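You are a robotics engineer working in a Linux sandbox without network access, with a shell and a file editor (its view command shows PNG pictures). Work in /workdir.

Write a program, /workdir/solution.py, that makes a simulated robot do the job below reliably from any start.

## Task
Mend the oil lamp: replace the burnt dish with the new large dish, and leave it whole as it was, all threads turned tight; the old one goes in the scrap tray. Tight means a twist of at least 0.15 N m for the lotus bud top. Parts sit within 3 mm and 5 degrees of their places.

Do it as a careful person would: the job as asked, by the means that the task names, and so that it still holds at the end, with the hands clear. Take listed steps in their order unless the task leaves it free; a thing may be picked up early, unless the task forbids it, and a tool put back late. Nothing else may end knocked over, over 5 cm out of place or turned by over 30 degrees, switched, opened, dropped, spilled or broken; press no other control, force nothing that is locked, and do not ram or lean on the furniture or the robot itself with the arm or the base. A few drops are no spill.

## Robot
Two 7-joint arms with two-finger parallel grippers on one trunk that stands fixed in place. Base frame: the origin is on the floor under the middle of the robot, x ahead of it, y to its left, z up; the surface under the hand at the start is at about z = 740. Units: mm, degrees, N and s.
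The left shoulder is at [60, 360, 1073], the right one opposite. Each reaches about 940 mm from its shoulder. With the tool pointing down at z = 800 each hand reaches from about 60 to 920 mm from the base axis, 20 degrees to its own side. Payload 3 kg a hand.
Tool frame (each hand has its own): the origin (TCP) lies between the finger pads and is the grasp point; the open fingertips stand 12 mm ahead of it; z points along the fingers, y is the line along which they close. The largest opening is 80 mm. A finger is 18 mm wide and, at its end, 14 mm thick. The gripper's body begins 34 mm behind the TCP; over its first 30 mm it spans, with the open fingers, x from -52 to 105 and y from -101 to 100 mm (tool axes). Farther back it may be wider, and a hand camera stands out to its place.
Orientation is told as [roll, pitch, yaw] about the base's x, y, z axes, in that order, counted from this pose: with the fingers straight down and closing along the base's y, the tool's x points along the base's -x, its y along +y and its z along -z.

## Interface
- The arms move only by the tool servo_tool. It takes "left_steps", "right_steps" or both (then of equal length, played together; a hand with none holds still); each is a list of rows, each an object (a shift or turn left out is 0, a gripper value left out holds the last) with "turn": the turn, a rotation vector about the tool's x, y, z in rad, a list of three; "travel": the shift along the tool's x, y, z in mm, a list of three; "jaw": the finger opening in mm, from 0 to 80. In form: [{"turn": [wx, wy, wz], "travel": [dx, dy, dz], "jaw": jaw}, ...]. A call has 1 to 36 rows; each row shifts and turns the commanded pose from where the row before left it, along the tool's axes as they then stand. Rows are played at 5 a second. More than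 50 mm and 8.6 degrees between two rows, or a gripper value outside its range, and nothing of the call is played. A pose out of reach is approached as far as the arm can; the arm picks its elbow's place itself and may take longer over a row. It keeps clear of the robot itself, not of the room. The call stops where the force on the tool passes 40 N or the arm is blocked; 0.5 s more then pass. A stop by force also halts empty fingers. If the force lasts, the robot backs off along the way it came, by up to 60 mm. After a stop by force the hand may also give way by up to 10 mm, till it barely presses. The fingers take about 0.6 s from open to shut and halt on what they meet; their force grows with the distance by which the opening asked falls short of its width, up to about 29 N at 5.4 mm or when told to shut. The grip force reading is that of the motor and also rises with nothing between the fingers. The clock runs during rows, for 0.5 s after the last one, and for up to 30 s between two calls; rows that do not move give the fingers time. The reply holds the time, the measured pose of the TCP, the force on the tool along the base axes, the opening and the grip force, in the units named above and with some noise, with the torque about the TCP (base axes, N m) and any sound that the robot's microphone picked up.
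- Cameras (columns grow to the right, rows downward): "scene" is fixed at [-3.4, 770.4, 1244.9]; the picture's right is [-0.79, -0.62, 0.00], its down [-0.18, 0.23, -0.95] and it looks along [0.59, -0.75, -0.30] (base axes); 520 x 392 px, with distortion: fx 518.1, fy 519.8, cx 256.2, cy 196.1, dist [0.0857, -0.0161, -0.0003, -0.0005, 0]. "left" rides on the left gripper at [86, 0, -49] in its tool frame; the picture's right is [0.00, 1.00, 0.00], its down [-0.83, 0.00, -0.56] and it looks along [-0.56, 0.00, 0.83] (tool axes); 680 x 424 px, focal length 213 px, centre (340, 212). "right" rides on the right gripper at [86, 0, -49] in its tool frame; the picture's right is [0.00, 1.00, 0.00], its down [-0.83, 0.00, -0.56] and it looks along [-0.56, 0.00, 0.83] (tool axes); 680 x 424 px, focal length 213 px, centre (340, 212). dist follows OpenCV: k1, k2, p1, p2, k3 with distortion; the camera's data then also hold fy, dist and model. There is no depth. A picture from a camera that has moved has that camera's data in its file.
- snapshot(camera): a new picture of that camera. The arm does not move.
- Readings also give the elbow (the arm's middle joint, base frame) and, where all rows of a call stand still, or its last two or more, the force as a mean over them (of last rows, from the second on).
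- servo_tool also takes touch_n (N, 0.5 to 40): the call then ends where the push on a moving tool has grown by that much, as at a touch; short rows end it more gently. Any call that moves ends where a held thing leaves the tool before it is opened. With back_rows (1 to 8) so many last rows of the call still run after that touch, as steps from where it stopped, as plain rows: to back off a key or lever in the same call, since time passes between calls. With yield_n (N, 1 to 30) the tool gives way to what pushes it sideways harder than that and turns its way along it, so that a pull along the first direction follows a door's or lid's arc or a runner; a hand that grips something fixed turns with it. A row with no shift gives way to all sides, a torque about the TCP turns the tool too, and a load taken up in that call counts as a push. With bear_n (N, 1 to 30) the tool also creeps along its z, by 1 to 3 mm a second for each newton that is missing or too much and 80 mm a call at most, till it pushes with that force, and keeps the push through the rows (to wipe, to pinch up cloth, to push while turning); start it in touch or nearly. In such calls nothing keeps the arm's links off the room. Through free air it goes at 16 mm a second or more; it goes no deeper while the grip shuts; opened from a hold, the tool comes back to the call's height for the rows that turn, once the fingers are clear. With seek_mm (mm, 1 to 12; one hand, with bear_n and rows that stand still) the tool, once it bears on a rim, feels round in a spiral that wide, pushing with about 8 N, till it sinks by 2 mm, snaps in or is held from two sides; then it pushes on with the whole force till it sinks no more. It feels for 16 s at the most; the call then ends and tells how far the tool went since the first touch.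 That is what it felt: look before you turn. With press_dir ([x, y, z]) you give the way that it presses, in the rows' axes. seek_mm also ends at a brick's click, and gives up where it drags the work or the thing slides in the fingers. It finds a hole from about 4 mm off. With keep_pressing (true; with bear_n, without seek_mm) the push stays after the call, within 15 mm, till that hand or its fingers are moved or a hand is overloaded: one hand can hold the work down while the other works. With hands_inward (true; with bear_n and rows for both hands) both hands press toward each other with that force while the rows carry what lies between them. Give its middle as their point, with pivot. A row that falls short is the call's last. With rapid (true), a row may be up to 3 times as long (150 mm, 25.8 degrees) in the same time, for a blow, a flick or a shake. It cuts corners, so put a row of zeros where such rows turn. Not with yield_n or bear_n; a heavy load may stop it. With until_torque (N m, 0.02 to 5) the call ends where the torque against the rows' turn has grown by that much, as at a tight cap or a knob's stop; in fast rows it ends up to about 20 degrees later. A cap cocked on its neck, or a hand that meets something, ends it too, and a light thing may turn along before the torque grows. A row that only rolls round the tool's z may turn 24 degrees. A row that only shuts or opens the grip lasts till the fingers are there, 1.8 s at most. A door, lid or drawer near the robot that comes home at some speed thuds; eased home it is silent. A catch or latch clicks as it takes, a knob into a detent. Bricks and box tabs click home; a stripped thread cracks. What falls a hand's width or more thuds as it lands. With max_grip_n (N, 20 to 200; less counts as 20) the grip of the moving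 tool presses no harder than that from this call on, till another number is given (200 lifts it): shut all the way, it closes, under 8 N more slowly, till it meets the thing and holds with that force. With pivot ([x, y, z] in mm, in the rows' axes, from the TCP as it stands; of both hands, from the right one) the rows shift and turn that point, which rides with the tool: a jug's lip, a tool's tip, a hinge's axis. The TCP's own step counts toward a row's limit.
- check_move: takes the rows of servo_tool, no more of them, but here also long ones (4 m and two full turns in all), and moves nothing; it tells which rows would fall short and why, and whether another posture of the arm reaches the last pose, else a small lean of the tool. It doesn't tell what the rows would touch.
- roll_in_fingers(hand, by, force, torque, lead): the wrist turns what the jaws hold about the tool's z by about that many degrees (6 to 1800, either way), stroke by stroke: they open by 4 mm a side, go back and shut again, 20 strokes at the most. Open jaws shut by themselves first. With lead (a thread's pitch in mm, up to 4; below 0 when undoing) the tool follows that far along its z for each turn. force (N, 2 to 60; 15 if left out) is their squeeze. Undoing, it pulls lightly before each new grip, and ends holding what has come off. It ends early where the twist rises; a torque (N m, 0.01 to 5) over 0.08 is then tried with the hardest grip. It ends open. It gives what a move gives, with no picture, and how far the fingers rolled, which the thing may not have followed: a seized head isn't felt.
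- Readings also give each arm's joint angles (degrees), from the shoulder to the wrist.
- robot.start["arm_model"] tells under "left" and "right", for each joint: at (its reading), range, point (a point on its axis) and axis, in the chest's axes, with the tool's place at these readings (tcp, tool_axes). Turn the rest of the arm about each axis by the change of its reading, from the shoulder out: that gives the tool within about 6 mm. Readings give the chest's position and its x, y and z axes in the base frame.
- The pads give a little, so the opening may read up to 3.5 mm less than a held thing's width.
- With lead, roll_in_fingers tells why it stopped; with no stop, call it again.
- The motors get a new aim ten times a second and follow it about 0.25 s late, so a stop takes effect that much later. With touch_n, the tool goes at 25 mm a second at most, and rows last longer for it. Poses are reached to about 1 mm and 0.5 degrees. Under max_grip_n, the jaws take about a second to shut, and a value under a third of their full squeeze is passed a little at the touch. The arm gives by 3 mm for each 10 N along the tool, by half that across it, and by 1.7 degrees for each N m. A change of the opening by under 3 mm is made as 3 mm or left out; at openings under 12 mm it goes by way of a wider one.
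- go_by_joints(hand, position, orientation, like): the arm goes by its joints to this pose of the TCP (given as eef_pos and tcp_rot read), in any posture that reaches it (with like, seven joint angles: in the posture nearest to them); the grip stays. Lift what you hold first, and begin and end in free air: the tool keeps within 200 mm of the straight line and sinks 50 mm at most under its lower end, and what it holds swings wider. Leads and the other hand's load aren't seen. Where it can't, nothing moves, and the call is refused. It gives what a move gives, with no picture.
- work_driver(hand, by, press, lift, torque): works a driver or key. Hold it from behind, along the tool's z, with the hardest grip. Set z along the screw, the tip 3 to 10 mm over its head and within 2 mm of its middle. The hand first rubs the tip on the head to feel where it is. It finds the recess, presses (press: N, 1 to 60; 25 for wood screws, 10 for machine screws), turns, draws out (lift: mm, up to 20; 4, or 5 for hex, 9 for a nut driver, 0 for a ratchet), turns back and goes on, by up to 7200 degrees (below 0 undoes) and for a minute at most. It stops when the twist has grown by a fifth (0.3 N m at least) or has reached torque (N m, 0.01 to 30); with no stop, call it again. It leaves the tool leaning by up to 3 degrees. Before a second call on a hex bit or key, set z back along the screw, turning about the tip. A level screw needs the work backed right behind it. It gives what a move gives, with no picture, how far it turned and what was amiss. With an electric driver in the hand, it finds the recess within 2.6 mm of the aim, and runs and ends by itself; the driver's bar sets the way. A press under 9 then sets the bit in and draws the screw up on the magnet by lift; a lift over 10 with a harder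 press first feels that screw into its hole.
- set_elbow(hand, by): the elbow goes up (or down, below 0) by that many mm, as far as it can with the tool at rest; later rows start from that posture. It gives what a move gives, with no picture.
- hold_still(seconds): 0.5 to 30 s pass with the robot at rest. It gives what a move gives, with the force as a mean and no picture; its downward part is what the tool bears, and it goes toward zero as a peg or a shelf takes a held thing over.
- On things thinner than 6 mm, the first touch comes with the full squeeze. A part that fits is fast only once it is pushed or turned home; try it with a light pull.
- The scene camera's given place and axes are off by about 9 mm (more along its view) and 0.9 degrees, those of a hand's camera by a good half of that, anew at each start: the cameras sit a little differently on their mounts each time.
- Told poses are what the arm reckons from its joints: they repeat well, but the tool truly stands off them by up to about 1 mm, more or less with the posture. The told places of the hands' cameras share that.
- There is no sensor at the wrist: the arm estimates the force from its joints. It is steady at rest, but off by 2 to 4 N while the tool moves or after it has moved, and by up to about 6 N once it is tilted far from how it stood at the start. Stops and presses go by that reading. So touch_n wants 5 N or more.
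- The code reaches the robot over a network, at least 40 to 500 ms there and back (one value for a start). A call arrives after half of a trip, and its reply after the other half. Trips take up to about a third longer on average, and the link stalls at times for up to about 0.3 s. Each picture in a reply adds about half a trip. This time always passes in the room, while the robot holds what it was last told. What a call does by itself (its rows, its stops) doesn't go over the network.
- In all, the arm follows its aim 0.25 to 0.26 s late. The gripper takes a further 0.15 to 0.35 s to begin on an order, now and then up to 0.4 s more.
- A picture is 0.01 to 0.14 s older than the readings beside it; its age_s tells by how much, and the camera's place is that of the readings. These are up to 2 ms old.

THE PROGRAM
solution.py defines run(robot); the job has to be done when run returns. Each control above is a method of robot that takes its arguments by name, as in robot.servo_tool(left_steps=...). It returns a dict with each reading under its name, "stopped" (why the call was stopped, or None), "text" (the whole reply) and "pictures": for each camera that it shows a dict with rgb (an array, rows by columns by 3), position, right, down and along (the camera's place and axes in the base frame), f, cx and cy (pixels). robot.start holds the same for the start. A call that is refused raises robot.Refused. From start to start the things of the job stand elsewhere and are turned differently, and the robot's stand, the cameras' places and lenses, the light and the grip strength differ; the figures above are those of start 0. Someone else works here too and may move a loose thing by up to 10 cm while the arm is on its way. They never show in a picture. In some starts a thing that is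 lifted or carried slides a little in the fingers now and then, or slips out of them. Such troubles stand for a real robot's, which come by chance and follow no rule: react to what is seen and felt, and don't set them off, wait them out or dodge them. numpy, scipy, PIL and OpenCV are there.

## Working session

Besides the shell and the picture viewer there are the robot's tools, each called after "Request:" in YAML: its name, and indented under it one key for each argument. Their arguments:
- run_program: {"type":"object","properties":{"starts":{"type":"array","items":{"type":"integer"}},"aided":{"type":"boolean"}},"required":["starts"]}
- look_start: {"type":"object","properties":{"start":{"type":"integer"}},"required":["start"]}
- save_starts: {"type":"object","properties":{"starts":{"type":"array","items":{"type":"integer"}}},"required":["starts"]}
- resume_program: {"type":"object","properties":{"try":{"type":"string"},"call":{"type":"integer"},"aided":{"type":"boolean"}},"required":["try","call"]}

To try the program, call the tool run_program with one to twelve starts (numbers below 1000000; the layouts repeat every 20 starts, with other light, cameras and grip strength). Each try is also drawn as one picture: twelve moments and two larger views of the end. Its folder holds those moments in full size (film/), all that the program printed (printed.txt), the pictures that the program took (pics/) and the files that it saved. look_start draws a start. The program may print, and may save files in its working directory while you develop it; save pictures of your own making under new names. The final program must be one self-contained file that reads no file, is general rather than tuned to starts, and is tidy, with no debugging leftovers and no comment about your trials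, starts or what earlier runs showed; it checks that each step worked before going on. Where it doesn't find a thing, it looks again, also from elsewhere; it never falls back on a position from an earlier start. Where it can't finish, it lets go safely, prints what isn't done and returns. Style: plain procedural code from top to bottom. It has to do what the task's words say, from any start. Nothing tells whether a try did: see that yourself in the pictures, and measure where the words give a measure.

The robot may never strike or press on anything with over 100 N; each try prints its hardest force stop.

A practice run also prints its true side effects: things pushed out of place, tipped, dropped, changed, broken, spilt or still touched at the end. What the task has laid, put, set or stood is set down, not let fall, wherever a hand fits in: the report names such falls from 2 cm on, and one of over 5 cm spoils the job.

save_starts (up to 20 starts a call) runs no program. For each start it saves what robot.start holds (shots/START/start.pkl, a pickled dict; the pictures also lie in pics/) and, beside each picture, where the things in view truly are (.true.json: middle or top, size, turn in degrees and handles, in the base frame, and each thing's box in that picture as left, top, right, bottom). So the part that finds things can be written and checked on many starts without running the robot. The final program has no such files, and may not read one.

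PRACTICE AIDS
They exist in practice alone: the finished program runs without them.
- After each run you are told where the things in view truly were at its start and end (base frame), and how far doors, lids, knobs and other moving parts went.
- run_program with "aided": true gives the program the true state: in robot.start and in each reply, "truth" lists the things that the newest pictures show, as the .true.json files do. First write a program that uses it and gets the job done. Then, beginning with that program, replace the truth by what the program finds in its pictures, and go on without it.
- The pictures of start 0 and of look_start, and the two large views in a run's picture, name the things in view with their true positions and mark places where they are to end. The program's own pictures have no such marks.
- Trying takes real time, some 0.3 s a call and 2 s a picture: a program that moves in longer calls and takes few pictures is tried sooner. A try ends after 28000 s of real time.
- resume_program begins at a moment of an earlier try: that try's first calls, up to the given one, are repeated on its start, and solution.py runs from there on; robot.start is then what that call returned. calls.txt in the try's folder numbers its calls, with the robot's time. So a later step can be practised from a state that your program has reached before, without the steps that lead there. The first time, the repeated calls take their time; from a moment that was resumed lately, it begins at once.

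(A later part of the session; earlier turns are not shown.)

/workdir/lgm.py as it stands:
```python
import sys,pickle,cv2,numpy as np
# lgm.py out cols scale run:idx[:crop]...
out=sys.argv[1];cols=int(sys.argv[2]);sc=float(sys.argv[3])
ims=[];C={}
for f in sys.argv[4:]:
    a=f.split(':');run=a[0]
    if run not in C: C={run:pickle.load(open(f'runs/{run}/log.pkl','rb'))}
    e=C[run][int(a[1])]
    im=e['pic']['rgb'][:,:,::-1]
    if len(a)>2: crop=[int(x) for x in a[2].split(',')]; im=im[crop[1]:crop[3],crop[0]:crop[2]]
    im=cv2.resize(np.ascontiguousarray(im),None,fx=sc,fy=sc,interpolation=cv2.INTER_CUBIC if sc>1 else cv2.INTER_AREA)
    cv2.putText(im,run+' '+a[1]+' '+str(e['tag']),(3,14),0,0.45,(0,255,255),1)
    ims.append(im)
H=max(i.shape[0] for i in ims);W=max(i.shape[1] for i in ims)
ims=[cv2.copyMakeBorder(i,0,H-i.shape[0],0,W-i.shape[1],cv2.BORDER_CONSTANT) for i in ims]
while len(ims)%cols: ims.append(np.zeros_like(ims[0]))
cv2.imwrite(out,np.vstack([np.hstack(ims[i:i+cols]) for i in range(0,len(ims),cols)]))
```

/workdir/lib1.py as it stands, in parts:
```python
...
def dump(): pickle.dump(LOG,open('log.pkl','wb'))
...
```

Request:
run_program:
  starts: [14,15,16,17]
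  aided: true

```text
start 14: the program ran to its end; ended at 107 s after 87 calls; force stops 0; side effects: none; picture: runs/013_start14/film.png
truly, at the start (base frame, mm): oil lamp foot middle [536.0, 123.0, 830.0], turned 89.0 degrees; lamp stem middle [536.0, 123.0, 793.0], turned 89.0 degrees; large dish middle [630.0, -58.0, 754.0], turned 109.0 degrees; lamp spool middle [536.0, 123.0, 850.0], turned 89.0 degrees; small dish middle [540.0, 123.0, 877.0], turned 89.0 degrees; red enamel bead middle [536.0, 123.0, 900.0], turned 89.0 degrees; lotus bud top middle [536.0, 123.0, 929.0], turned 89.0 degrees; burnt dish middle [542.0, 123.0, 823.0], turned 89.0 degrees; scrap top [421.0, -50.0, 744.0], turned -90.0 degrees; red gift box right inner wall middle [453.0, 509.0, 741.0], turned to 0.0 degrees (shut 90.0, open 0.0)
truly, at the end (base frame, mm): oil lamp foot middle [536.0, 123.0, 830.0], turned 82.0 degrees; lamp stem middle [536.0, 123.0, 793.0], turned 82.0 degrees; large dish middle [630.0, -58.0, 754.0], turned 109.0 degrees; lamp spool middle [536.0, 123.0, 850.0], turned 82.0 degrees; small dish middle [540.0, 123.0, 877.0], turned 82.0 degrees; red enamel bead middle [536.0, 123.0, 900.0], turned 82.0 degrees; lotus bud top middle [536.0, 123.0, 929.0], turned 25.0 degrees; burnt dish middle [542.0, 122.0, 823.0], turned 82.0 degrees; scrap top [421.0, -50.0, 744.0], turned -90.0 degrees; scrap tray middle [421.0, -50.0, 755.0], turned -90.0 degrees; oil lamp leaflet middle [847.0, 93.0, 873.0], turned -89.0 degrees
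truly, parts that move: red gift box right inner wall turns from 90 (shut) to 0 (open) degrees: 0 at the start, 0 to 0 on the way, 0 at the end; red gift box right wall top turns from 90 (shut) to 0 (open) degrees: 0 at the start, 0 to 0 on the way, 0 at the end

start 15: the program ran to its end; ended at 126 s after 97 calls; force stops 0; side effects: none; picture: runs/013_start15/film.png
truly, at the start (base frame, mm): oil lamp foot middle [380.0, 130.0, 830.0], turned 100.0 degrees; lamp stem middle [381.0, 130.0, 793.0], turned 100.0 degrees; large dish middle [500.0, -182.0, 754.0], turned 92.0 degrees; lamp spool middle [381.0, 130.0, 850.0], turned 100.0 degrees; small dish middle [384.0, 131.0, 877.0], turned 100.0 degrees; red enamel bead middle [381.0, 130.0, 900.0], turned 100.0 degrees; lotus bud top middle [380.0, 130.0, 929.0], turned 100.0 degrees; burnt dish middle [386.0, 131.0, 823.0], turned 100.0 degrees; scrap top [564.0, 13.0, 744.0], turned 167.0 degrees; oil lamp leaflet middle [805.0, 5.0, 873.0], turned -88.0 degrees; scrap tray middle [564.0, 13.0, 755.0], turned 167.0 degrees
truly, at the end (base frame, mm): oil lamp foot middle [382.0, 128.0, 830.0], turned 95.0 degrees; lamp stem middle [382.0, 128.0, 793.0], turned 95.0 degrees; large dish middle [500.0, -182.0, 754.0], turned 92.0 degrees; lamp spool middle [382.0, 128.0, 850.0], turned 95.0 degrees; small dish middle [386.0, 128.0, 877.0], turned 95.0 degrees; red enamel bead middle [382.0, 128.0, 900.0], turned 95.0 degrees; lotus bud top middle [382.0, 128.0, 929.0], turned 29.0 degrees; burnt dish middle [388.0, 128.0, 823.0], turned 95.0 degrees; scrap top [564.0, 13.0, 744.0], turned 167.0 degrees; scrap tray middle [564.0, 13.0, 755.0], turned 167.0 degrees; oil lamp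 leaflet middle [805.0, 5.0, 873.0], turned -88.0 degrees
truly, parts that move: red gift box right inner wall turns from 90 (shut) to 0 (open) degrees: 0 at the start, 0 to 0 on the way, 0 at the end; red gift box right back ear turns from 90 (shut) to 0 (open) degrees: 0 at the start, 0 to 0 on the way, 0 at the end; red gift box right wall top turns from 90 (shut) to 0 (open) degrees: 0 at the start, 0 to 0 on the way, 0 at the end; red gift box right lid wing turns from 90 (shut) to 0 (open) degrees: 0 at the start, 0 to 0 on the way, 0 at the end; red gift box right outer wall turns from 90 (shut) to 0 (open) degrees: -0 at the start, -0 to -0 on the way, -0 at the end; red gift box right front ear turns from 90 (shut) to 0 (open) degrees: -0 at the start, -0 to -0 on the way, -0 at the end

start 16: the program ran to its end; ended at 79 s after 65 calls; force stops 0; side effects: none; picture: runs/013_start16/film.png
truly, at the start (base frame, mm): oil lamp foot middle [406.0, 47.0, 830.0], turned 146.0 degrees; lamp stem middle [406.0, 47.0, 793.0], turned 146.0 degrees; large dish middle [598.0, -195.0, 754.0], turned 99.0 degrees; lamp spool middle [406.0, 47.0, 850.0], turned 146.0 degrees; small dish middle [408.0, 51.0, 877.0], turned 146.0 degrees; red enamel bead middle [406.0, 47.0, 900.0], turned 146.0 degrees; lotus bud top middle [406.0, 47.0, 929.0], turned 146.0 degrees; burnt dish middle [409.0, 52.0, 823.0], turned 146.0 degrees; scrap top [610.0, -5.0, 744.0], turned -145.0 degrees; red gift box right inner wall middle [453.0, 359.0, 741.0], turned to 0.0 degrees (shut 90.0, open 0.0); red gift box right wall top middle [453.0, 390.0, 741.0], turned to 0.0 degrees (shut 90.0, open 0.0); red gift box right back ear middle [535.0, 432.0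, 741.0], turned to 0.0 degrees (shut 90.0, open 0.0); red gift box right outer wall middle [453.0, 423.0, 741.0], turned to -0.0 degrees (shut 90.0, open 0.0); red gift box right lid wing middle [618.0, 442.0, 741.0], turned to 0.0 degrees (shut 90.0, open 0.0); red gift box right front ear middle [372.0, 432.0, 741.0], turned to -0.0 degrees (shut 90.0, open 0.0)
truly, at the end (base frame, mm): oil lamp foot middle [406.0, 47.0, 830.0], turned 147.0 degrees; lamp stem middle [406.0, 47.0, 793.0], turned 147.0 degrees; large dish middle [598.0, -195.0, 754.0], turned 99.0 degrees; lamp spool middle [406.0, 47.0, 850.0], turned 147.0 degrees; small dish middle [408.0, 51.0, 877.0], turned 147.0 degrees; red enamel bead middle [406.0, 47.0, 900.0], turned 147.0 degrees; lotus bud top middle [406.0, 47.0, 929.0], turned 91.0 degrees; burnt dish middle [409.0, 52.0, 823.0], turned 147.0 degrees; scrap top [610.0, -5.0, 744.0], turned -145.0 degrees; scrap tray middle [610.0, -5.0, 755.0], turned -145.0 degrees; red gift box right inner wall middle [453.0, 359.0, 741.0], turned to 0.0 degrees (shut 90.0, open 0.0)
truly, parts that move: red gift box right inner wall turns from 90 (shut) to 0 (open) degrees: 0 at the start, 0 to 0 on the way, 0 at the end; red gift box right wall top turns from 90 (shut) to 0 (open) degrees: 0 at the start, 0 to 0 on the way, 0 at the end; red gift box right back ear turns from 90 (shut) to 0 (open) degrees: 0 at the start, 0 to 0 on the way, 0 at the end; red gift box right outer wall turns from 90 (shut) to 0 (open) degrees: -0 at the start, -0 to -0 on the way, -0 at the end; red gift box right lid wing turns from 90 (shut) to 0 (open) degrees: 0 at the start, 0 to 0 on the way, 0 at the end; red gift box right front ear turns from 90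 (shut) to 0 (open) degrees: -0 at the start, -0 to -0 on the way, -0 at the end; red gift box back wall turns from 90 (shut) to 0 (open) degrees: -0 at the start, -0 to -0 on the way, -0 at the end

start 17: the program ran to its end; ended at 104 s after 53 calls; force stops 0; side effects: none; picture: runs/013_start17/film.png
truly, at the start (base frame, mm): oil lamp foot middle [525.0, 231.0, 830.0], turned 139.0 degrees; large dish middle [702.0, -26.0, 754.0], turned 93.0 degrees; lamp spool middle [525.0, 231.0, 850.0], turned 139.0 degrees; small dish middle [528.0, 234.0, 877.0], turned 139.0 degrees; red enamel bead middle [525.0, 231.0, 900.0], turned 139.0 degrees; lotus bud top middle [525.0, 231.0, 929.0], turned 139.0 degrees; burnt dish middle [529.0, 235.0, 823.0], turned 139.0 degrees; scrap top [504.0, -33.0, 744.0], turned -97.0 degrees; red gift box right inner wall middle [504.0, 508.0, 741.0], turned to 0.0 degrees (shut 90.0, open 0.0); scrap tray middle [504.0, -33.0, 755.0], turned -97.0 degrees; red gift box right wall top middle [504.0, 540.0, 741.0], turned to 0.0 degrees (shut 90.0, open 0.0); red gift box right front ear middle [422.0, 581.0, 741.0], turned to -0.0 degrees (shut 90.0, open 0.0); red gift box right outer wall middle [504.0, 572.0, 741.0], turned to -0.0 degrees (shut 90.0, open 0.0)
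truly, at the end (base frame, mm): oil lamp foot middle [525.0, 231.0, 830.0], turned 139.0 degrees; lamp stem middle [525.0, 231.0, 793.0], turned 139.0 degrees; large dish middle [702.0, -26.0, 754.0], turned 93.0 degrees; lamp spool middle [525.0, 231.0, 850.0], turned 139.0 degrees; small dish middle [528.0, 234.0, 877.0], turned 139.0 degrees; red enamel bead middle [525.0, 231.0, 900.0], turned 139.0 degrees; lotus bud top middle [525.0, 231.0, 929.0], turned 97.0 degrees; burnt dish middle [529.0, 235.0, 823.0], turned 139.0 degrees; scrap top [504.0, -33.0, 744.0], turned -97.0 degrees; scrap tray middle [504.0, -33.0, 755.0], turned -97.0 degrees; red gift box right inner wall middle [504.0, 508.0, 741.0], turned to 0.0 degrees (shut 90.0, open 0.0); red gift box right wall top middle [504.0, 540.0, 741.0], turned to 0.0 degrees (shut 90.0, open 0.0); red gift box right outer wall middle [504.0, 572.0, 741.0], turned to -0.0 degrees (shut 90.0, open 0.0); oil lamp leaflet middle [900.0, 82.0, 873.0], turned -85.0 degrees; red gift box right front ear middle [422.0, 581.0, 741.0], turned to -0.0 degrees (shut 90.0, open 0.0)
truly, parts that move: red gift box right inner wall turns from 90 (shut) to 0 (open) degrees: 0 at the start, 0 to 0 on the way, 0 at the end; red gift box right wall top turns from 90 (shut) to 0 (open) degrees: 0 at the start, 0 to 0 on the way, 0 at the end; red gift box right front ear turns from 90 (shut) to 0 (open) degrees: -0 at the start, -0 to -0 on the way, -0 at the end; red gift box right outer wall turns from 90 (shut) to 0 (open) degrees: -0 at the start, -0 to -0 on the way, -0 at the end; red gift box right back ear turns from 90 (shut) to 0 (open) degrees: 0 at the start, 0 to 0 on the way, 0 at the end; red gift box right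 lid wing turns from 90 (shut) to 0 (open) degrees: 0 at the start, 0 to 0 on the way, 0 at the end
```

```bash
cd /workdir; for s in 14 15 16 17; do sed -e "s/'//g; s/, / /g" runs/013_start$s/out.txt | cut -c1-260; done
```

```text
15.5 variant 0 [536. 123. 929.]
25.2 [(foot 830 89) (small 877 89) (top 929 89)]
31.5 undo3 ((0.03 -0.9 2.8) (0.08 -1.0 2.8) -0.05) [(foot 830 89) (small 877 89) (top 929 92)]
38.0 undo9 ((0.09 -0.8 8.7) (0.05 -0.8 8.7) 0.04) [(foot 830 89) (small 877 89) (top 929 97)]
45.0 undo70 ((-0.1 0.1 69.9) (-0.12 0.1 69.9) 0.02) [(foot 830 89) (small 877 89) (top 929 159)]
51.9 0 ((0.07 -0.2 34.8) (0.1 -0.3 34.8) -0.03) [(foot 830 89) (small 877 89) (top 929 124)]
58.4 1 ((-0.01 -0.9 19.9) (0.0 -0.9 19.9) -0.01) [(foot 830 89) (small 877 89) (top 929 109)]
64.7 2 ((-0.01 -0.7 10.0) (0.01 -0.7 10.0) -0.02) [(foot 830 89) (small 877 89) (top 929 99)]
70.9 3 ((0.08 -1.1 -0.1) (0.06 -1.1 -0.1) 0.02) [(foot 830 89) (small 877 89) (top 929 89)]
76.9 4 ((-0.06 -0.6 -10.0) (-0.09 -0.7 -10.0) 0.03) [(foot 830 89) (small 877 89) (top 929 79)]
82.7 5 ((0.08 -0.6 -19.9) (0.03 -0.7 -19.9) 0.05) [(foot 830 89) (small 877 89) (top 929 69)]
88.4 6 ((0.07 -0.1 -30.0) (-0.01 -0.1 -30.0) 0.08) [(foot 830 89) (small 877 89) (top 929 59)]
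94.4 7 ((0.34 -0.2 -44.9) (0.21 -0.2 -45.0) 0.13) [(foot 830 89) (small 877 89) (top 929 44)]
100.5 8 ((0.24 -2.1 -59.7) (0.08 -1.9 -60.2) 0.16) [(foot 830 87) (small 877 87) (top 929 34)]
106.6 9 ((0.16 -0.3 -74.9) (0.0 -0.3 -74.9) 0.16) [(foot 830 82) (small 877 82) (top 929 25)]
15.6 variant 1 [380. 130. 929.]
25.9 [(foot 830 100) (small 877 100) (top 929 100)]
32.6 undo3 ((0.05 0.8 2.7) (0.09 0.8 2.7) -0.04) [(foot 830 100) (small 877 100) (top 929 103)]
39.2 undo9 ((0.13 1.0 9.0) (0.1 1.1 9.0) 0.03) [(foot 830 100) (small 877 100) (top 929 110)]
46.5 undo70 ((0.02 1.3 69.9) (0.0 1.2 69.9) 0.02) [(foot 830 100) (small 877 100) (top 929 171)]
53.6 0 ((0.1 14.5 35.0) (0.09 0.2 35.0) 0.01) [(foot 830 100) (small 877 100) (top 929 136)]
61.8 1 ((-0.01 14.8 20.1) (0.0 0.7 20.1) -0.01) [(foot 830 100) (small 877 100) (top 929 121)]
69.6 2 ((0.11 13.3 10.2) (0.11 -0.2 10.2) 0.0) [(foot 830 100) (small 877 100) (top 929 111)]
77.3 3 ((0.1 13.5 0.0) (0.05 -0.3 0.0) 0.05) [(foot 830 100) (small 877 100) (top 929 101)]
85.0 4 ((-0.01 13.3 -9.8) (-0.07 -0.4 -9.9) 0.06) [(foot 830 100) (small 877 100) (top 929 91)]
92.7 5 ((0.07 12.9 -20.0) (0.01 -0.9 -20.0) 0.06) [(foot 830 100) (small 877 100) (top 929 81)]
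100.4 6 ((0.17 11.8 -29.9) (0.08 -1.8 -29.9) 0.09) [(foot 830 100) (small 877 100) (top 929 71)]
108.4 7 ((0.06 13.5 -44.8) (-0.04 0.2 -44.8) 0.1) [(foot 830 100) (small 877 100) (top 929 56)]
116.5 8 ((0.23 11.8 -59.4) (0.02 -0.2 -59.4) 0.21) [(foot 830 99) (small 877 98) (top 929 42)]
124.3 9 ((0.2 12.0 -74.3) (-0.14 -0.4 -74.4) 0.34) [(foot 830 95) (small 877 95) (top 929 29)]
14.4 variant 2 [406.  47. 929.]
23.9 [(foot 830 146) (small 877 146) (top 929 146)]
30.1 undo3 ((-0.12 0.8 3.1) (-0.09 0.9 3.1) -0.03) [(foot 830 146) (small 877 146) (top 929 149)]
36.1 undo9 ((-0.01 0.3 9.1) (-0.02 0.3 9.1) 0.01) [(foot 830 146) (small 877 146) (top 929 155)]
43.2 undo70 ((0.04 3.3 70.4) (0.05 0.3 69.9) -0.01) [(foot 830 146) (small 877 146) (top 929 -143)]
51.4 (stopped in row 6 (left hand): the torque grew by the amount  [406.4 46.7 925.8] -60.9 Tz -0.13 27.0 26.0) ((-0.08 0.2 -60.9) (-0.07 0.1 -60.9) -0.01) [(foot 830 147) (small 877 147) (top 929 92)]
59.1 (stopped in row 2 (left hand): the torque grew by the amount  [406.8 46.6 931.3] -33.2 Tz -0.17 26.6 26.5) ((-0.15 0.9 -33.1) (-0.08 0.9 -33.0) -0.07) [(foot 830 148) (small 877 148) (top 929 92)]
67.2 (stopped in row 3 (left hand): the torque grew by the amount  [407.8 46.8 934.3] -14.8 Tz -0.35 26.6 25.9) ((-0.28 1.1 -14.5) (-0.13 1.2 -14.5) -0.15) [(foot 830 148) (small 877 148) (top 929 93)]
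77.2 ( [408.4 46.4 936.9] -24.0 Tz 0.31 26.6 25.8) ((0.28 6.1 -24.1) (0.11 1.8 -24.1) 0.17) [(foot 830 147) (small 877 147) (top 929 91)]
18.2 variant 3 [525. 231. 929.]
30.5 [(foot 830 139) (small 877 139) (top 929 139)]
38.6 undo3 ((0.16 0.6 2.7) (0.2 1.5 3.2) -0.04) [(foot 830 139) (small 877 139) (top 929 142)]
46.6 undo9 ((0.13 1.9 8.9) (0.12 2.0 8.9) 0.01) [(foot 830 139) (small 877 139) (top 929 148)]
55.1 undo70 ((0.21 1.4 70.1) (0.19 1.3 70.1) 0.02) [(foot 830 139) (small 877 139) (top 929 -151)]
72.3 (the twist at the wrist rose to the torque asked for [525.9 231.7 926.6] 16.3 Tz 0.35 41.7 0.0) [fingers rolled: 86.0 strokes: 3 stopped: the twist at the wrist rose to the torque asked for] [(foot 830 139) (small 877 139) (top 929 101)]
86.6 ( [525.4 231.6 926.3] 176.4 Tz 0.46 42.0 0.1) [fingers rolled: 200.0 strokes: 2] [(foot 830 139) (small 877 139) (top 929 88)]
95.0 undo3 ((0.18 0.9 179.3) (0.31 0.7 179.4) -0.13) [(foot 830 139) (small 877 139) (top 929 91)]
103.1 undo9 ((0.19 0.3 -174.8) (0.25 0.4 -174.8) -0.06) [(foot 830 139) (small 877 139) (top 929 97)]
```

```bash
cd /workdir; python - <<'E'
import pickle
for r in ('002','004','005','006','008'):
    L=pickle.load(open(f'runs/{r}_start0/log.pkl','rb'))
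    print(r,[(i,e.get('tag'),e['cam'][0],int(e['S']['left_eef_pos'][2]),int(e['S']['left_finger_gap']),int(e['S']['left_grasp_force'])) for i,e in enumerate(L)])
E
python lgm.py view/a.png 3 2.5 002_start0:8:220,40,460,340 002_start0:9:220,40,460,340 002_start0:10:220,40,460,340 012_start10:10:220,40,460,340 012_start10:12:220,40,460,340 012_start10:8:220,100,460,400
```

```text
002 [(0, '', 'r', 1124, 80, 0), (1, '', 'r', 1124, 80, 0), (2, '', 'l', 1049, 80, 0), (3, '', 'l', 970, 80, 0), (4, '', 'l', 1048, 80, 0), (5, '', 'l', 1051, 80, 0), (6, '', 'l', 979, 80, 0), (7, '', 'l', 980, 80, 0), (8, '', 'l', 879, 80, 0), (9, '', 'l', 830, 80, 0), (10, '', 'l', 900, 80, 0)]
004 [(0, 'top held', 'l', 1000, 26, 22), (1, '', 'l', 757, 26, 22), (2, '', 'l', 757, 49, 0), (3, '', 'l', 799, 49, 0), (4, '', 'l', 1000, 49, 0), (5, '', 'l', 939, 49, 0), (6, '', 'l', 901, 49, 0), (7, '', 'l', 900, 27, 22), (8, '', 'l', 960, 27, 23), (9, '', 'l', 752, 27, 23), (10, '', 'l', 752, 49, 0), (11, '', 'l', 800, 49, 0), (12, 'side', 'r', 1080, 29, 0), (13, 'side', 'r', 1080, 29, 0), (14, 'side', 'r', 1080, 29, 0)]
005 [(0, 'small', 'l', 999, 44, 0), (1, 'small', 'l', 939, 44, 0), (2, 'small', 'l', 892, 44, 0), (3, 'small', 'l', 892, 22, 29), (4, 'small', 'l', 894, 22, 28), (5, 'small', 'l', 960, 22, 28), (6, 'small', 'l', 769, 22, 28), (7, 'small', 'l', 769, 44, 0), (8, 'small', 'l', 802, 44, 0), (9, 'spool', 'l', 999, 44, 0), (10, 'spool', 'l', 940, 44, 0), (11, 'spool', 'l', 854, 44, 0), (12, 'spool', 'l', 854, 22, 28), (13, 'spool', 'l', 863, 22, 29), (14, 'spool', 'l', 959, 22, 28), (15, 'spool', 'l', 757, 22, 28), (16, 'spool', 'l', 757, 44, 0), (17, 'spool', 'l', 796, 44, 0), (18, 'burnt', 'l', 999, 44, 0), (19, 'burnt', 'l', 940, 44, 0), (20, 'burnt', 'l', 830, 44, 0), (21, 'burnt', 'l',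 830, 23, 29), (22, 'burnt', 'l', 841, 23, 29), (23, 'burnt', 'l', 959, 23, 28), (24, 'burnt', 'l', 765, 23, 29), (25, 'burnt', 'l', 765, 45, 0), (26, 'burnt', 'l', 805, 45, 0), (27, 'bare', 'l', 1000, 45, 0)]
006 [(0, 'dish', 'l', 819, 40, 0), (1, 'dish', 'l', 780, 40, 0), (2, '', 'l', 761, 40, 0), (3, '', 'l', 761, 23, 29), (4, '', 'l', 970, 23, 28), (5, (3, 0), 'l', 946, 23, 29), (6, (3, 0), 'l', 942, 23, 29), (7, (2, 0), 'l', 946, 23, 29), (8, (2, 0), 'l', 942, 23, 29), (9, (0, 2), 'l', 946, 23, 29), (10, (0, 2), 'l', 942, 23, 29), (11, (1.5, 0), 'l', 945, 23, 29), (12, (1.5, 0), 'l', 941, 23, 29), (13, (0, 1.5), 'l', 946, 23, 29), (14, (0, 1.5), 'l', 941, 23, 28), (15, (1, 0), 'l', 946, 23, 29), (16, (1, 0), 'l', 941, 23, 28), (17, (0, 1), 'l', 945, 23, 28), (18, (0, 1), 'l', 941, 23, 29), (19, (0, -1), 'l', 946, 23, 28), (20, (0, -1), 'l', 934, 23, 29), (21, (-1, 0), 'l', 946, 23, 28), (22, (-1, 0), 'l', 934, 23, 29), (23, (0, 0), 'l', 946, 23, 29), (24, (0, 0), 'l', 933, 23, 29)]
008 [(0, 'large', 'l', 947, 23, 29), (1, 'large', 'l', 926, 23, 28), (2, 'large', 'l', 926, 40, 0), (3, 'spool', 'l', 800, 40, 0), (4, 'spool', 'l', 757, 23, 28), (5, 'spool', 'l', 990, 23, 29), (6, 'spool', 'l', 945, 23, 29), (7, 'spool', 'l', 855, 23, 28), (8, 'spool', 'l', 855, 40, 0), (9, 'small', 'l', 805, 32, 0), (10, 'small', 'l', 768, 22, 28), (11, 'small', 'l', 989, 22, 29), (12, 'small', 'l', 949, 22, 29), (13, 'small', 'l', 891, 22, 29), (14, 'small', 'l', 891, 31, 0), (15, 'bead', 'l', 793, 44, 0), (16, 'bead', 'l', 752, 27, 28), (17, 'bead', 'l', 989, 27, 28), (18, 'bead', 'l', 937, 27, 28), (19, 'bead', 'l', 903, 27, 29), (20, 'bead', 'l', 903, 45, 0), (21, 'top', 'l', 798, 45, 0), (22, 'top', 'l', 758, 26, 28), (23, 'top', 'l', 989, 26, 29), (24, '', 'l', 945, 26, 29), (25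, '', 'l', 937, 26, 28)]
```

View /workdir/view/a.png

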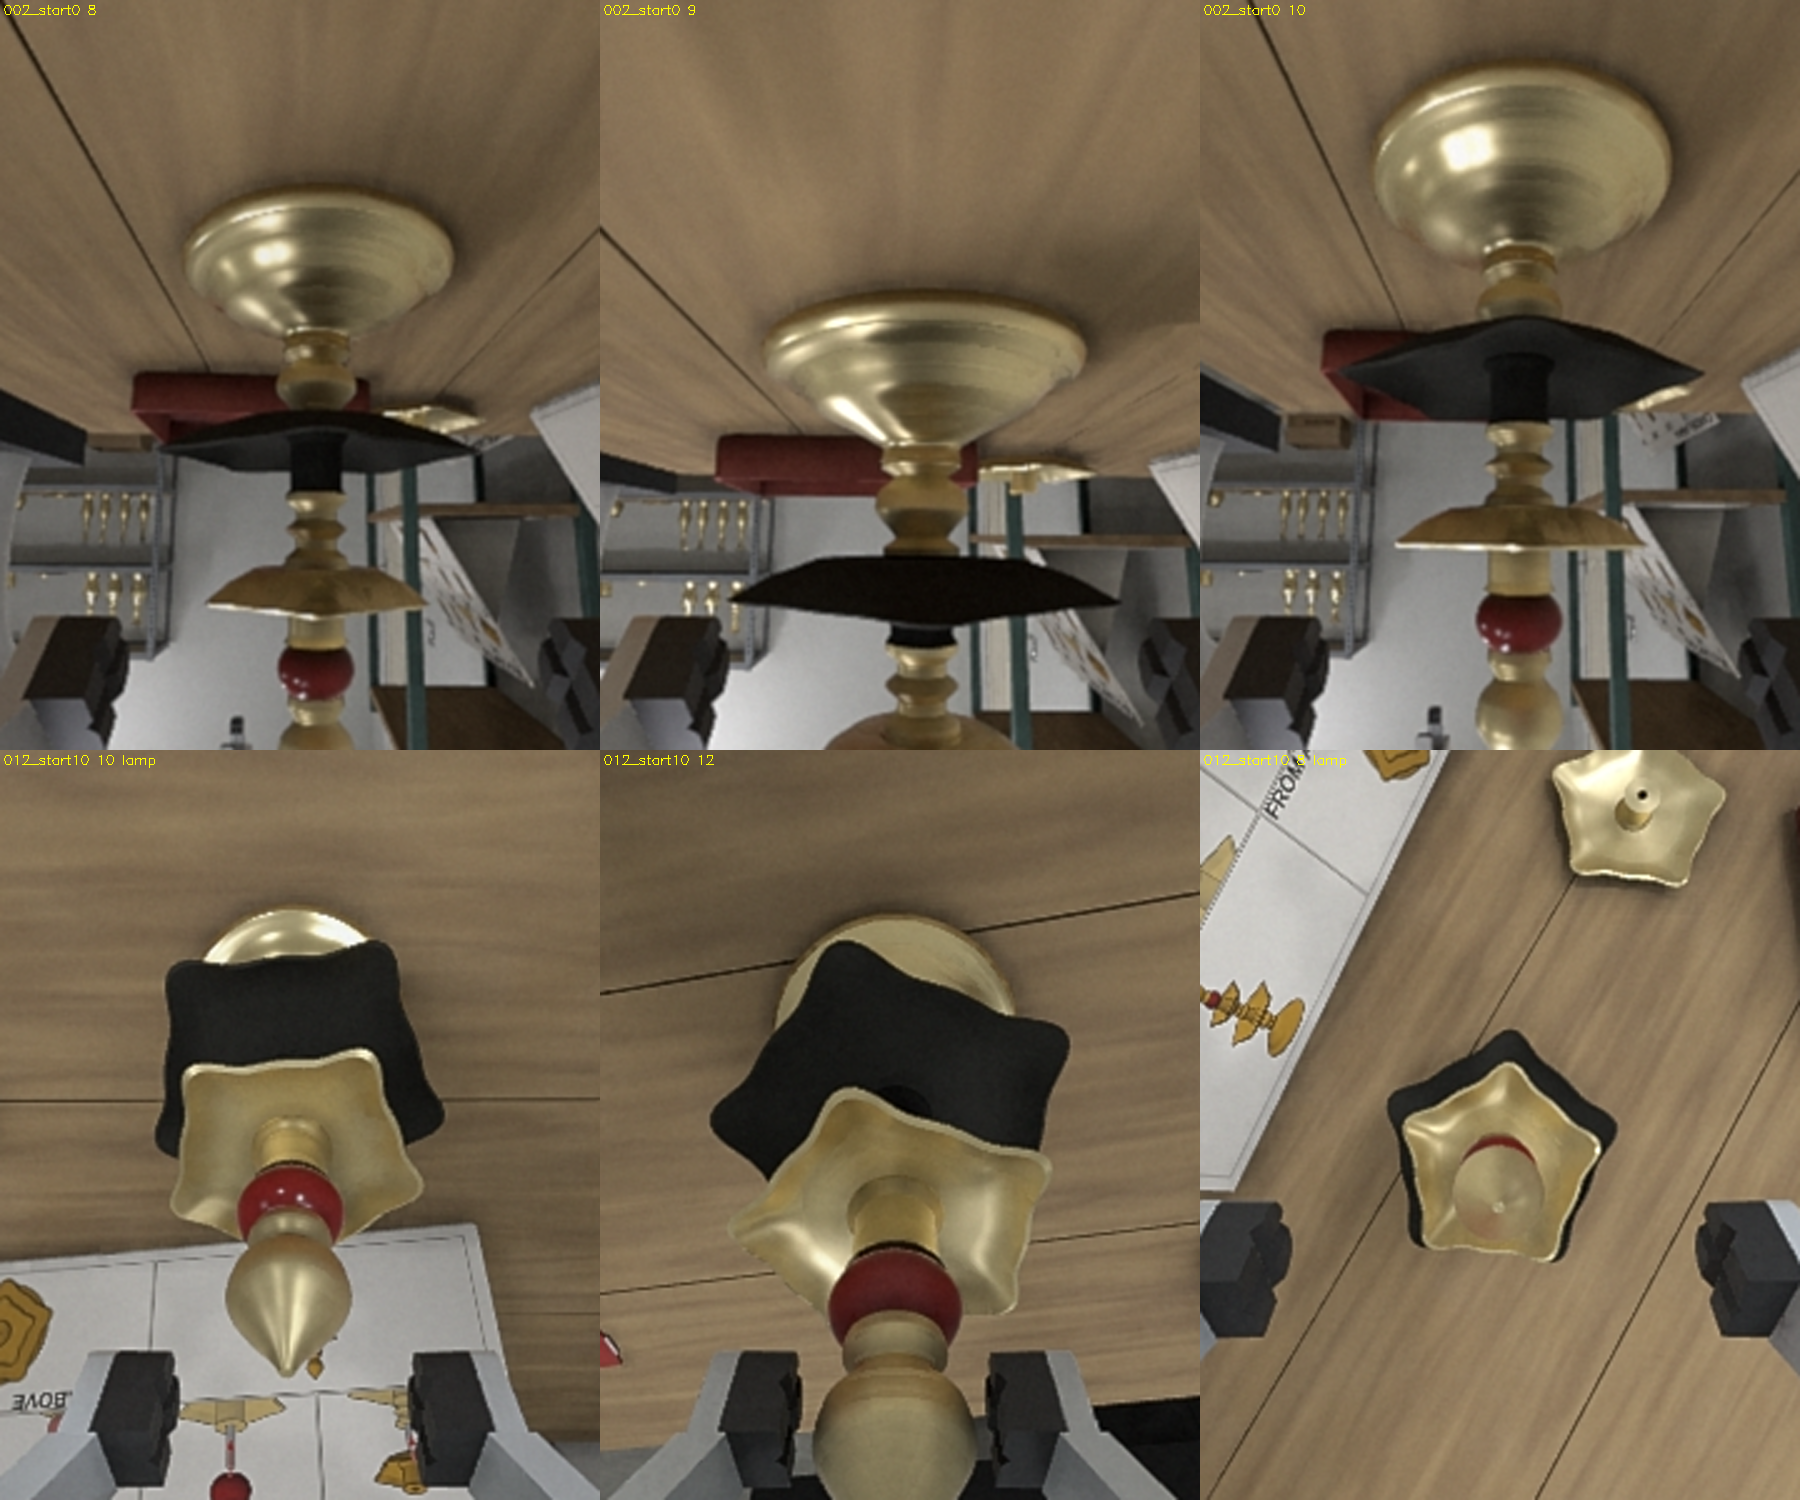

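```bash
cd /workdir; cat > data.py <<'E'
import pickle,numpy as np,glob
from scipy.spatial.transform import Rotation as Rot
R0=np.diag([-1.,1.,-1.])
def rpy2R(r): return Rot.from_euler('xyz',r,degrees=True).as_matrix()@R0
RUNS={i:f'010_start{i}' for i in range(10)}
RUNS.update({i:f'012_start{i}' for i in range(10,14)});RUNS.update({i:f'013_start{i}' for i in range(14,18)})
def load(run): return pickle.load(open(f'/workdir/runs/{run}/log.pkl','rb'))
def tr(e,name):
    for t in e['truth'] or []:
        if t['name']==name: return t
def anytr(L,name):
    for e in L:
        t=tr(e,name)
        if t: return t
E
cat > t1.py <<'E'
from data import *
import cv2
ims=[]
for s in (0,1,6,9,12,15):
    L=load(RUNS[s]);V=[e for e in L if e['cam']=='left' and e['tag'] in('survey','start')]
    M=np.max([e['pic']['rgb'].mean(2) for e in V],0)
    ims.append(cv2.resize(M[260:380,160:520].astype(np.uint8),None,fx=2.5,fy=2.5,interpolation=cv2.INTER_CUBIC))
cv2.imwrite('view/a.png',np.vstack([np.hstack(ims[i:i+2]) for i in (0,2,4)]))
for s in range(18):
    L=load(RUNS[s])
    o=[]
    for n in('oil lamp foot','large dish','scrap tray','oil lamp leaflet'):
        t=anytr(L,n);o.append((int(t['centre'][0]),int(t['centre'][1]),int(t['yaw'])))
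    print(s,o,int(np.hypot(o[1][0]-60,o[1][1]-360)),int(np.hypot(o[2][0]-60,o[2][1]-360)))
for e in load(RUNS[0]): print(e['tag'],e['S']['left_eef_pos'],e['S']['left_joint angles'])
E
python t1.py
```

```text
0 [(542, 201, 108), (642, -61, 103), (495, -29, -5), (853, 144, -95)] 718 583
1 [(523, 137, 120), (712, -83, 105), (521, -100, -90), (923, 4, -87)] 788 651
2 [(497, 93, 113), (585, -121, 96), (371, -150, -90), (779, 14, -86)] 712 597
3 [(687, 270, 75), (718, 6, 77), (521, 0, -90), (936, 140, -98)] 747 584
4 [(445, 161, 123), (596, -37, 111), (371, -100, -90), (800, 92, -95)] 667 555
5 [(604, 209, 72), (577, -20, 90), (421, -100, -90), (850, 64, -86)] 641 584
6 [(425, 102, 124), (562, -186, 85), (371, -200, -90), (770, 51, -92)] 741 640
7 [(576, 184, 79), (579, 28, 98), (371, -100, -90), (805, 119, -89)] 616 555
8 [(447, 199, 106), (614, -61, 103), (421, -50, -90), (838, 98, -97)] 695 546
9 [(375, 163, 120), (590, -114, 89), (397, -163, 110), (761, -4, -89)] 711 622
10 [(653, 255, 96), (689, 18, 94), (476, -23, -55), (899, 172, -84)] 715 565
11 [(486, 89, 159), (665, -75, 102), (503, -168, 98), (906, 9, -84)] 745 689
12 [(592, -35, 83), (594, -152, 92), (371, -200, -90), (796, -13, -97)] 739 640
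13 [(384, 219, 116), (553, 15, 102), (371, 0, -90), (793, 126, -95)] 601 475
14 [(536, 123, 89), (630, -58, 109), (421, -50, -90), (847, 93, -89)] 706 546
15 [(380, 130, 100), (500, -182, 92), (564, 13, 167), (805, 5, -88)] 698 611
16 [(406, 47, 146), (598, -195, 99), (610, -5, -145), (853, -76, -87)] 772 660
17 [(525, 231, 139), (702, -26, 93), (504, -33, -97), (900, 82, -85)] 749 592
start [488.9, 440.2, 1124.8] [-10.9, -21.5, 0.3, 133.2, 0.1, 68.2, -10.6]
start [488.9, 440.2, 1124.8] [-10.9, -21.5, 0.3, 133.2, 0.1, 68.2, -10.6]
start [488.9, 440.2, 1124.8] [-10.9, -21.5, 0.3, 133.2, 0.1, 68.2, -10.6]
survey [519.8, 330.1, 1129.5] [-5.6, -17.5, 8.5, 128.5, 2.7, 68.8, 1.6]
survey [520.1, 300.0, 1129.9] [-8.7, -8.5, 9.4, 117.9, 15.6, 85.1, 42.0]
survey [519.6, 300.1, 1129.6] [-12.5, -14.9, 4.8, 130.1, 42.3, 75.9, 67.1]
survey [519.7, -40.5, 1129.9] [5.6, -1.2, 29.1, 119.2, 47.0, 47.1, 96.1]
survey [520.0, 99.8, 1130.5] [-18.6, -27.1, 45.7, 140.5, 62.1, 32.0, 118.8]
survey [520.6, 100.2, 1080.4] [-31.2, -6.8, 58.9, 121.1, 6.6, 62.9, 114.3]
lamp [541.8, 200.7, 1000.5] [-34.8, -3.0, 52.8, 131.9, 2.9, 50.1, 106.3]
lamp [541.9, 201.6, 1000.7] [-25.4, -9.7, 40.1, 144.2, 73.8, 34.2, 75.2]
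```

View /workdir/view/a.png

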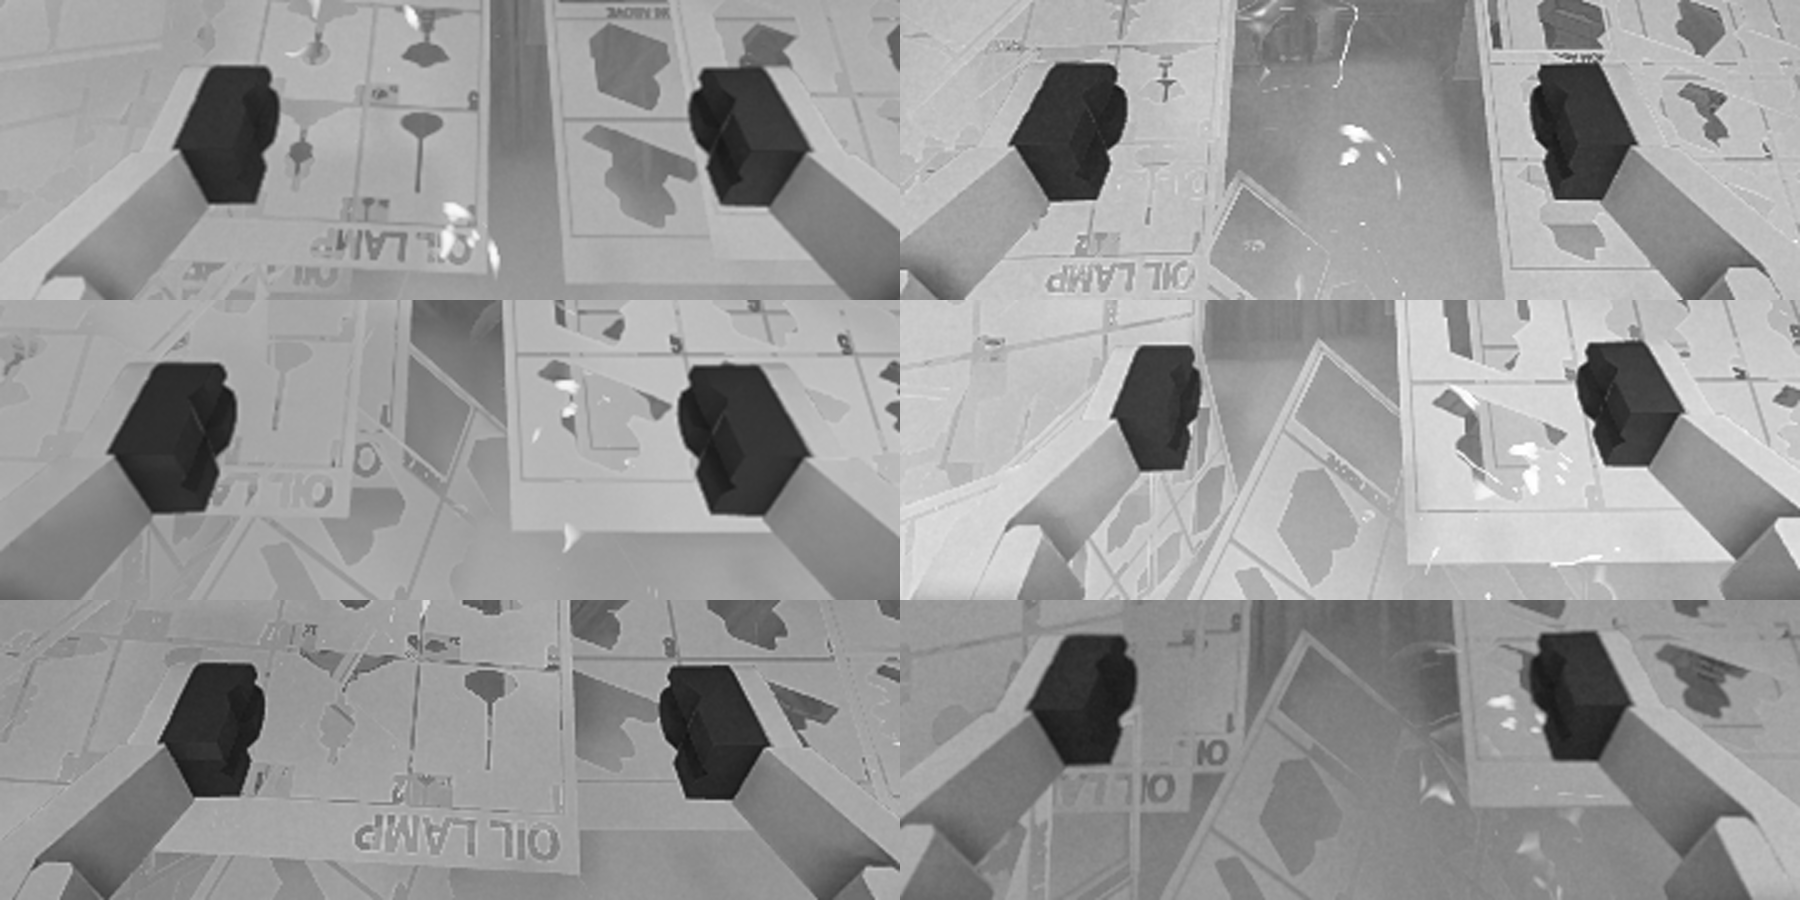

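```bash
cd /workdir; cat > cal1.py <<'E'
from data import *
import cv2,itertools,time
from scipy.optimize import least_squares
def tool(e,h='left'): return np.array(e['S'][h+'_eef_pos']),rpy2R(e['S'][h+'_tcp_rot'])
def cam(p): return np.array(p['position']),np.column_stack([p['right'],p['down'],p['along']])
def pads(V):
    M=np.max([e['pic']['rgb'].astype(np.float32).mean(2) for e in V],0)
    out=[]
    for x0 in (170,390):
        W=cv2.resize(M[255:365,x0:x0+120],None,fx=4,fy=4,interpolation=cv2.INTER_CUBIC)
        lo=np.percentile(W,5);hi=np.median(W)
        n,lab,st,c=cv2.connectedComponentsWithStats(cv2.morphologyEx((W<lo+0.38*(hi-lo)).astype(np.uint8),cv2.MORPH_OPEN,np.ones((9,9))))
        k=1+np.argmax(st[1:,4]);out.append([(c[k][0]+.5)/4-.5+x0,(c[k][1]+.5)/4-.5+255,st[k,4]/16])
    return np.array(out)
def matches(V):
    sift=cv2.SIFT_create(contrastThreshold=0.012,enable_precise_upscale=True)
    mask=np.full((424,680),255,np.uint8);mask[370:]=0;mask[265:,110:280]=0;mask[265:,400:570]=0
    F=[]
    for e in V:
        k,d=sift.detectAndCompute(cv2.cvtColor(e['pic']['rgb'],cv2.COLOR_RGB2GRAY),mask)
        F.append((np.array([q.pt for q in k]),d))
    out=[]
    for i,j in itertools.combinations(range(len(V)),2):
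        m=cv2.BFMatcher().knnMatch(F[i][1],F[j][1],k=2)
        for a,b in m:
            if a.distance<0.75*b.distance: out.append((i,j,*F[i][0][a.queryIdx],*F[j][0][a.trainIdx]))
    return np.array(out)
def solve(V,Mx,off=0.5,posesig=None,ff=False):
    f=V[0]['pic']['f'];I=Mx[:,0].astype(int);J=Mx[:,1].astype(int)
    P=np.array([cam(e['pic'])[0] for e in V]);C=np.array([cam(e['pic'])[1] for e in V])
    n=len(V)
    def res(x,keep):
        g=f*(1+x[6]/100) if ff else f
        a=np.column_stack([(Mx[keep,2]+off-340)/g,(Mx[keep,3]+off-212)/g,np.ones(keep.sum())]);b=np.column_stack([(Mx[keep,4]+off-340)/g,(Mx[keep,5]+off-212)/g,np.ones(keep.sum())])
        p=P+C@x[:3];c=C@Rot.from_rotvec(np.radians(x[3:6])).as_matrix()
        pri=[x[:3]/30,x[3:6]/3,x[6:7]/10]
        if posesig:
            d=x[7:].reshape(n,6);p=p+d[:,:3];c=Rot.from_rotvec(np.radians(d[:,3:])).as_matrix()@c
            pri+= [d[:,:3].ravel()/posesig[0]*0.3,d[:,3:].ravel()/posesig[1]*0.3]
        A=np.einsum('nij,nj->ni',c[I[keep]],a);B=np.einsum('nij,nj->ni',c[J[keep]],b);t=p[J[keep]]-p[I[keep]]
        la=np.cross(t,B);lb=np.cross(A,t)
        e=(A*la).sum(1)
        la=np.einsum('nji,nj->ni',c[I[keep]],la);lb=np.einsum('nji,nj->ni',c[J[keep]],lb)
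        return np.concatenate([f*e/np.sqrt((la[:,:2]**2).sum(1)+(lb[:,:2]**2).sum(1))]+pri)
    x=np.zeros(7+(6*n if posesig else 0));allk=np.ones(len(Mx),bool)
    for gate,sc in((12,2),(3,0.5),(1.2,0.3)):
        keep=np.abs(res(x,allk)[:len(Mx)])<gate
        r=least_squares(res,x,args=(keep,),loss='soft_l1',f_scale=sc);x=r.x
    return x,keep.sum(),np.median(np.abs(r.fun[:keep.sum()]))
if __name__=='__main__':
    out={}
    for s in range(18):
        L=load(RUNS[s]);V=[e for e in L if e['cam']=='left' and e['tag'] in('survey','start')]
        pd=pads(V);V=[e for e in L if e['cam']=='left' and e['tag'] in('survey','start','lamp')]
        Mx=matches(V)
        x,n,m=solve(V,Mx);x2,n2,m2=solve(V,Mx,posesig=(0.4,0.05));x3,n3,m3=solve(V,Mx,posesig=(0.4,0.05),ff=True)
        print(s,n,np.round(x[:6],2),round(m,2),'|',np.round(x2[:6],2),round(m2,2),'| f',round(x3[6],2),pd[:,2].round())
        out[s]=(Mx,x,x2,pd,x3)
    pickle.dump(out,open('cal1.pkl','wb'))
E
time python cal1.py
```

```text
0 1919 [-5.59 -2.26 -1.37  0.09 -0.54  0.01] 0.24 | [-5.39 -0.93 -1.78  0.18 -0.56  0.15] 0.2 | f 0.26 [1686. 1901.]
1 1037 [ 4.09 -1.43 -4.79  0.62  0.11 -0.03] 0.28 | [ 3.79 -0.84 -4.11  0.6   0.09  0.08] 0.27 | f 0.54 [1827. 1684.]
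2 1989 [-1.17 -1.37  3.43  0.33  0.82 -0.26] 0.23 | [-1.86 -1.44  4.26  0.32  0.86 -0.25] 0.22 | f 0.2 [2100. 2057.]
3 1787 [-0.38 -0.03 -3.95  0.24 -0.28  0.54] 0.25 | [-1.7  -0.51 -2.31  0.24 -0.22  0.4 ] 0.22 | f 0.22 [1702. 1813.]
4 1645 [ 2.09  2.94 -2.34  0.31  0.35  0.54] 0.35 | [ 1.24  4.08 -0.49  0.52  0.3   0.12] 0.23 | f 0.69 [2011. 1908.]
5 1549 [-2.86  5.06  7.43 -0.3  -0.52 -0.85] 0.21 | [-3.48  4.78  7.41 -0.24 -0.44 -1.1 ] 0.19 | f 0.37 [2318. 2542.]
6 1709 [-0.77 -0.27  6.21  0.04 -0.29 -0.25] 0.23 | [-2.49 -0.78  5.68  0.12 -0.08 -0.52] 0.18 | f 0.65 [2196. 2246.]
7 1551 [-2.36 -3.63  3.81  0.54  0.19 -0.17] 0.26 | [-1.27 -2.24  3.28  0.64  0.13 -0.07] 0.2 | f 0.53 [2207. 2246.]
8 2071 [-1.9   1.18  3.53 -0.47  0.2  -0.1 ] 0.21 | [-2.53 -0.39  2.94 -0.6   0.29 -0.33] 0.2 | f 0.49 [2076. 2113.]
9 1415 [ -7.45  -1.15 -12.65  -0.06  -0.09   0.55] 0.25 | [ -6.9   -0.47 -11.69   0.02  -0.16   0.55] 0.22 | f 0.41 [1345. 1530.]
10 1341 [ 0.9   0.1  -3.12  0.01  0.15 -0.07] 0.24 | [-0.49  0.53 -3.46  0.09  0.26 -0.04] 0.24 | f 0.51 [1765. 1731.]
11 1705 [ 1.87  0.53  6.76 -0.05 -0.29 -0.32] 0.22 | [ 0.26 -0.28  8.82 -0.08 -0.2  -0.25] 0.21 | f 0.81 [2274. 2215.]
12 1125 [-2.03 -2.09 -6.32  0.45 -0.22 -0.18] 0.25 | [-1.86 -2.24 -5.76  0.45 -0.29 -0.16] 0.21 | f 0.04 [1629. 1695.]
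13 826 [-3.3  -1.8  -2.89  0.25  0.19  0.36] 0.29 | [-1.9   0.11 -1.78  0.48  0.05  0.31] 0.27 | f 0.07 [1879. 2001.]
14 1741 [-2.98 -0.19 -5.86  0.    0.21 -0.03] 0.28 | [-2.03  0.99 -5.28  0.06  0.09  0.05] 0.2 | f -0.04 [1595. 1632.]
15 1521 [ 3.35  1.49 -7.34 -0.73  0.32  0.18] 0.23 | [ 2.01 -0.11 -4.36 -0.8   0.36  0.18] 0.23 | f 0.43 [1618. 1525.]
16 1110 [-0.87  0.6  -1.6   0.23 -0.17  0.56] 0.25 | [-0.49 -0.64 -3.34  0.13 -0.15  0.55] 0.24 | f -0.13 [1834. 1900.]
17 1019 [2.37 0.92 1.17 0.18 0.54 0.32] 0.3 | [ 3.36  2.86 -0.03  0.36  0.46  0.3 ] 0.25 | f 1.58 [2125. 1936.]
real	0m46.871s
user	1m28.153s
sys	0m1.049s
```

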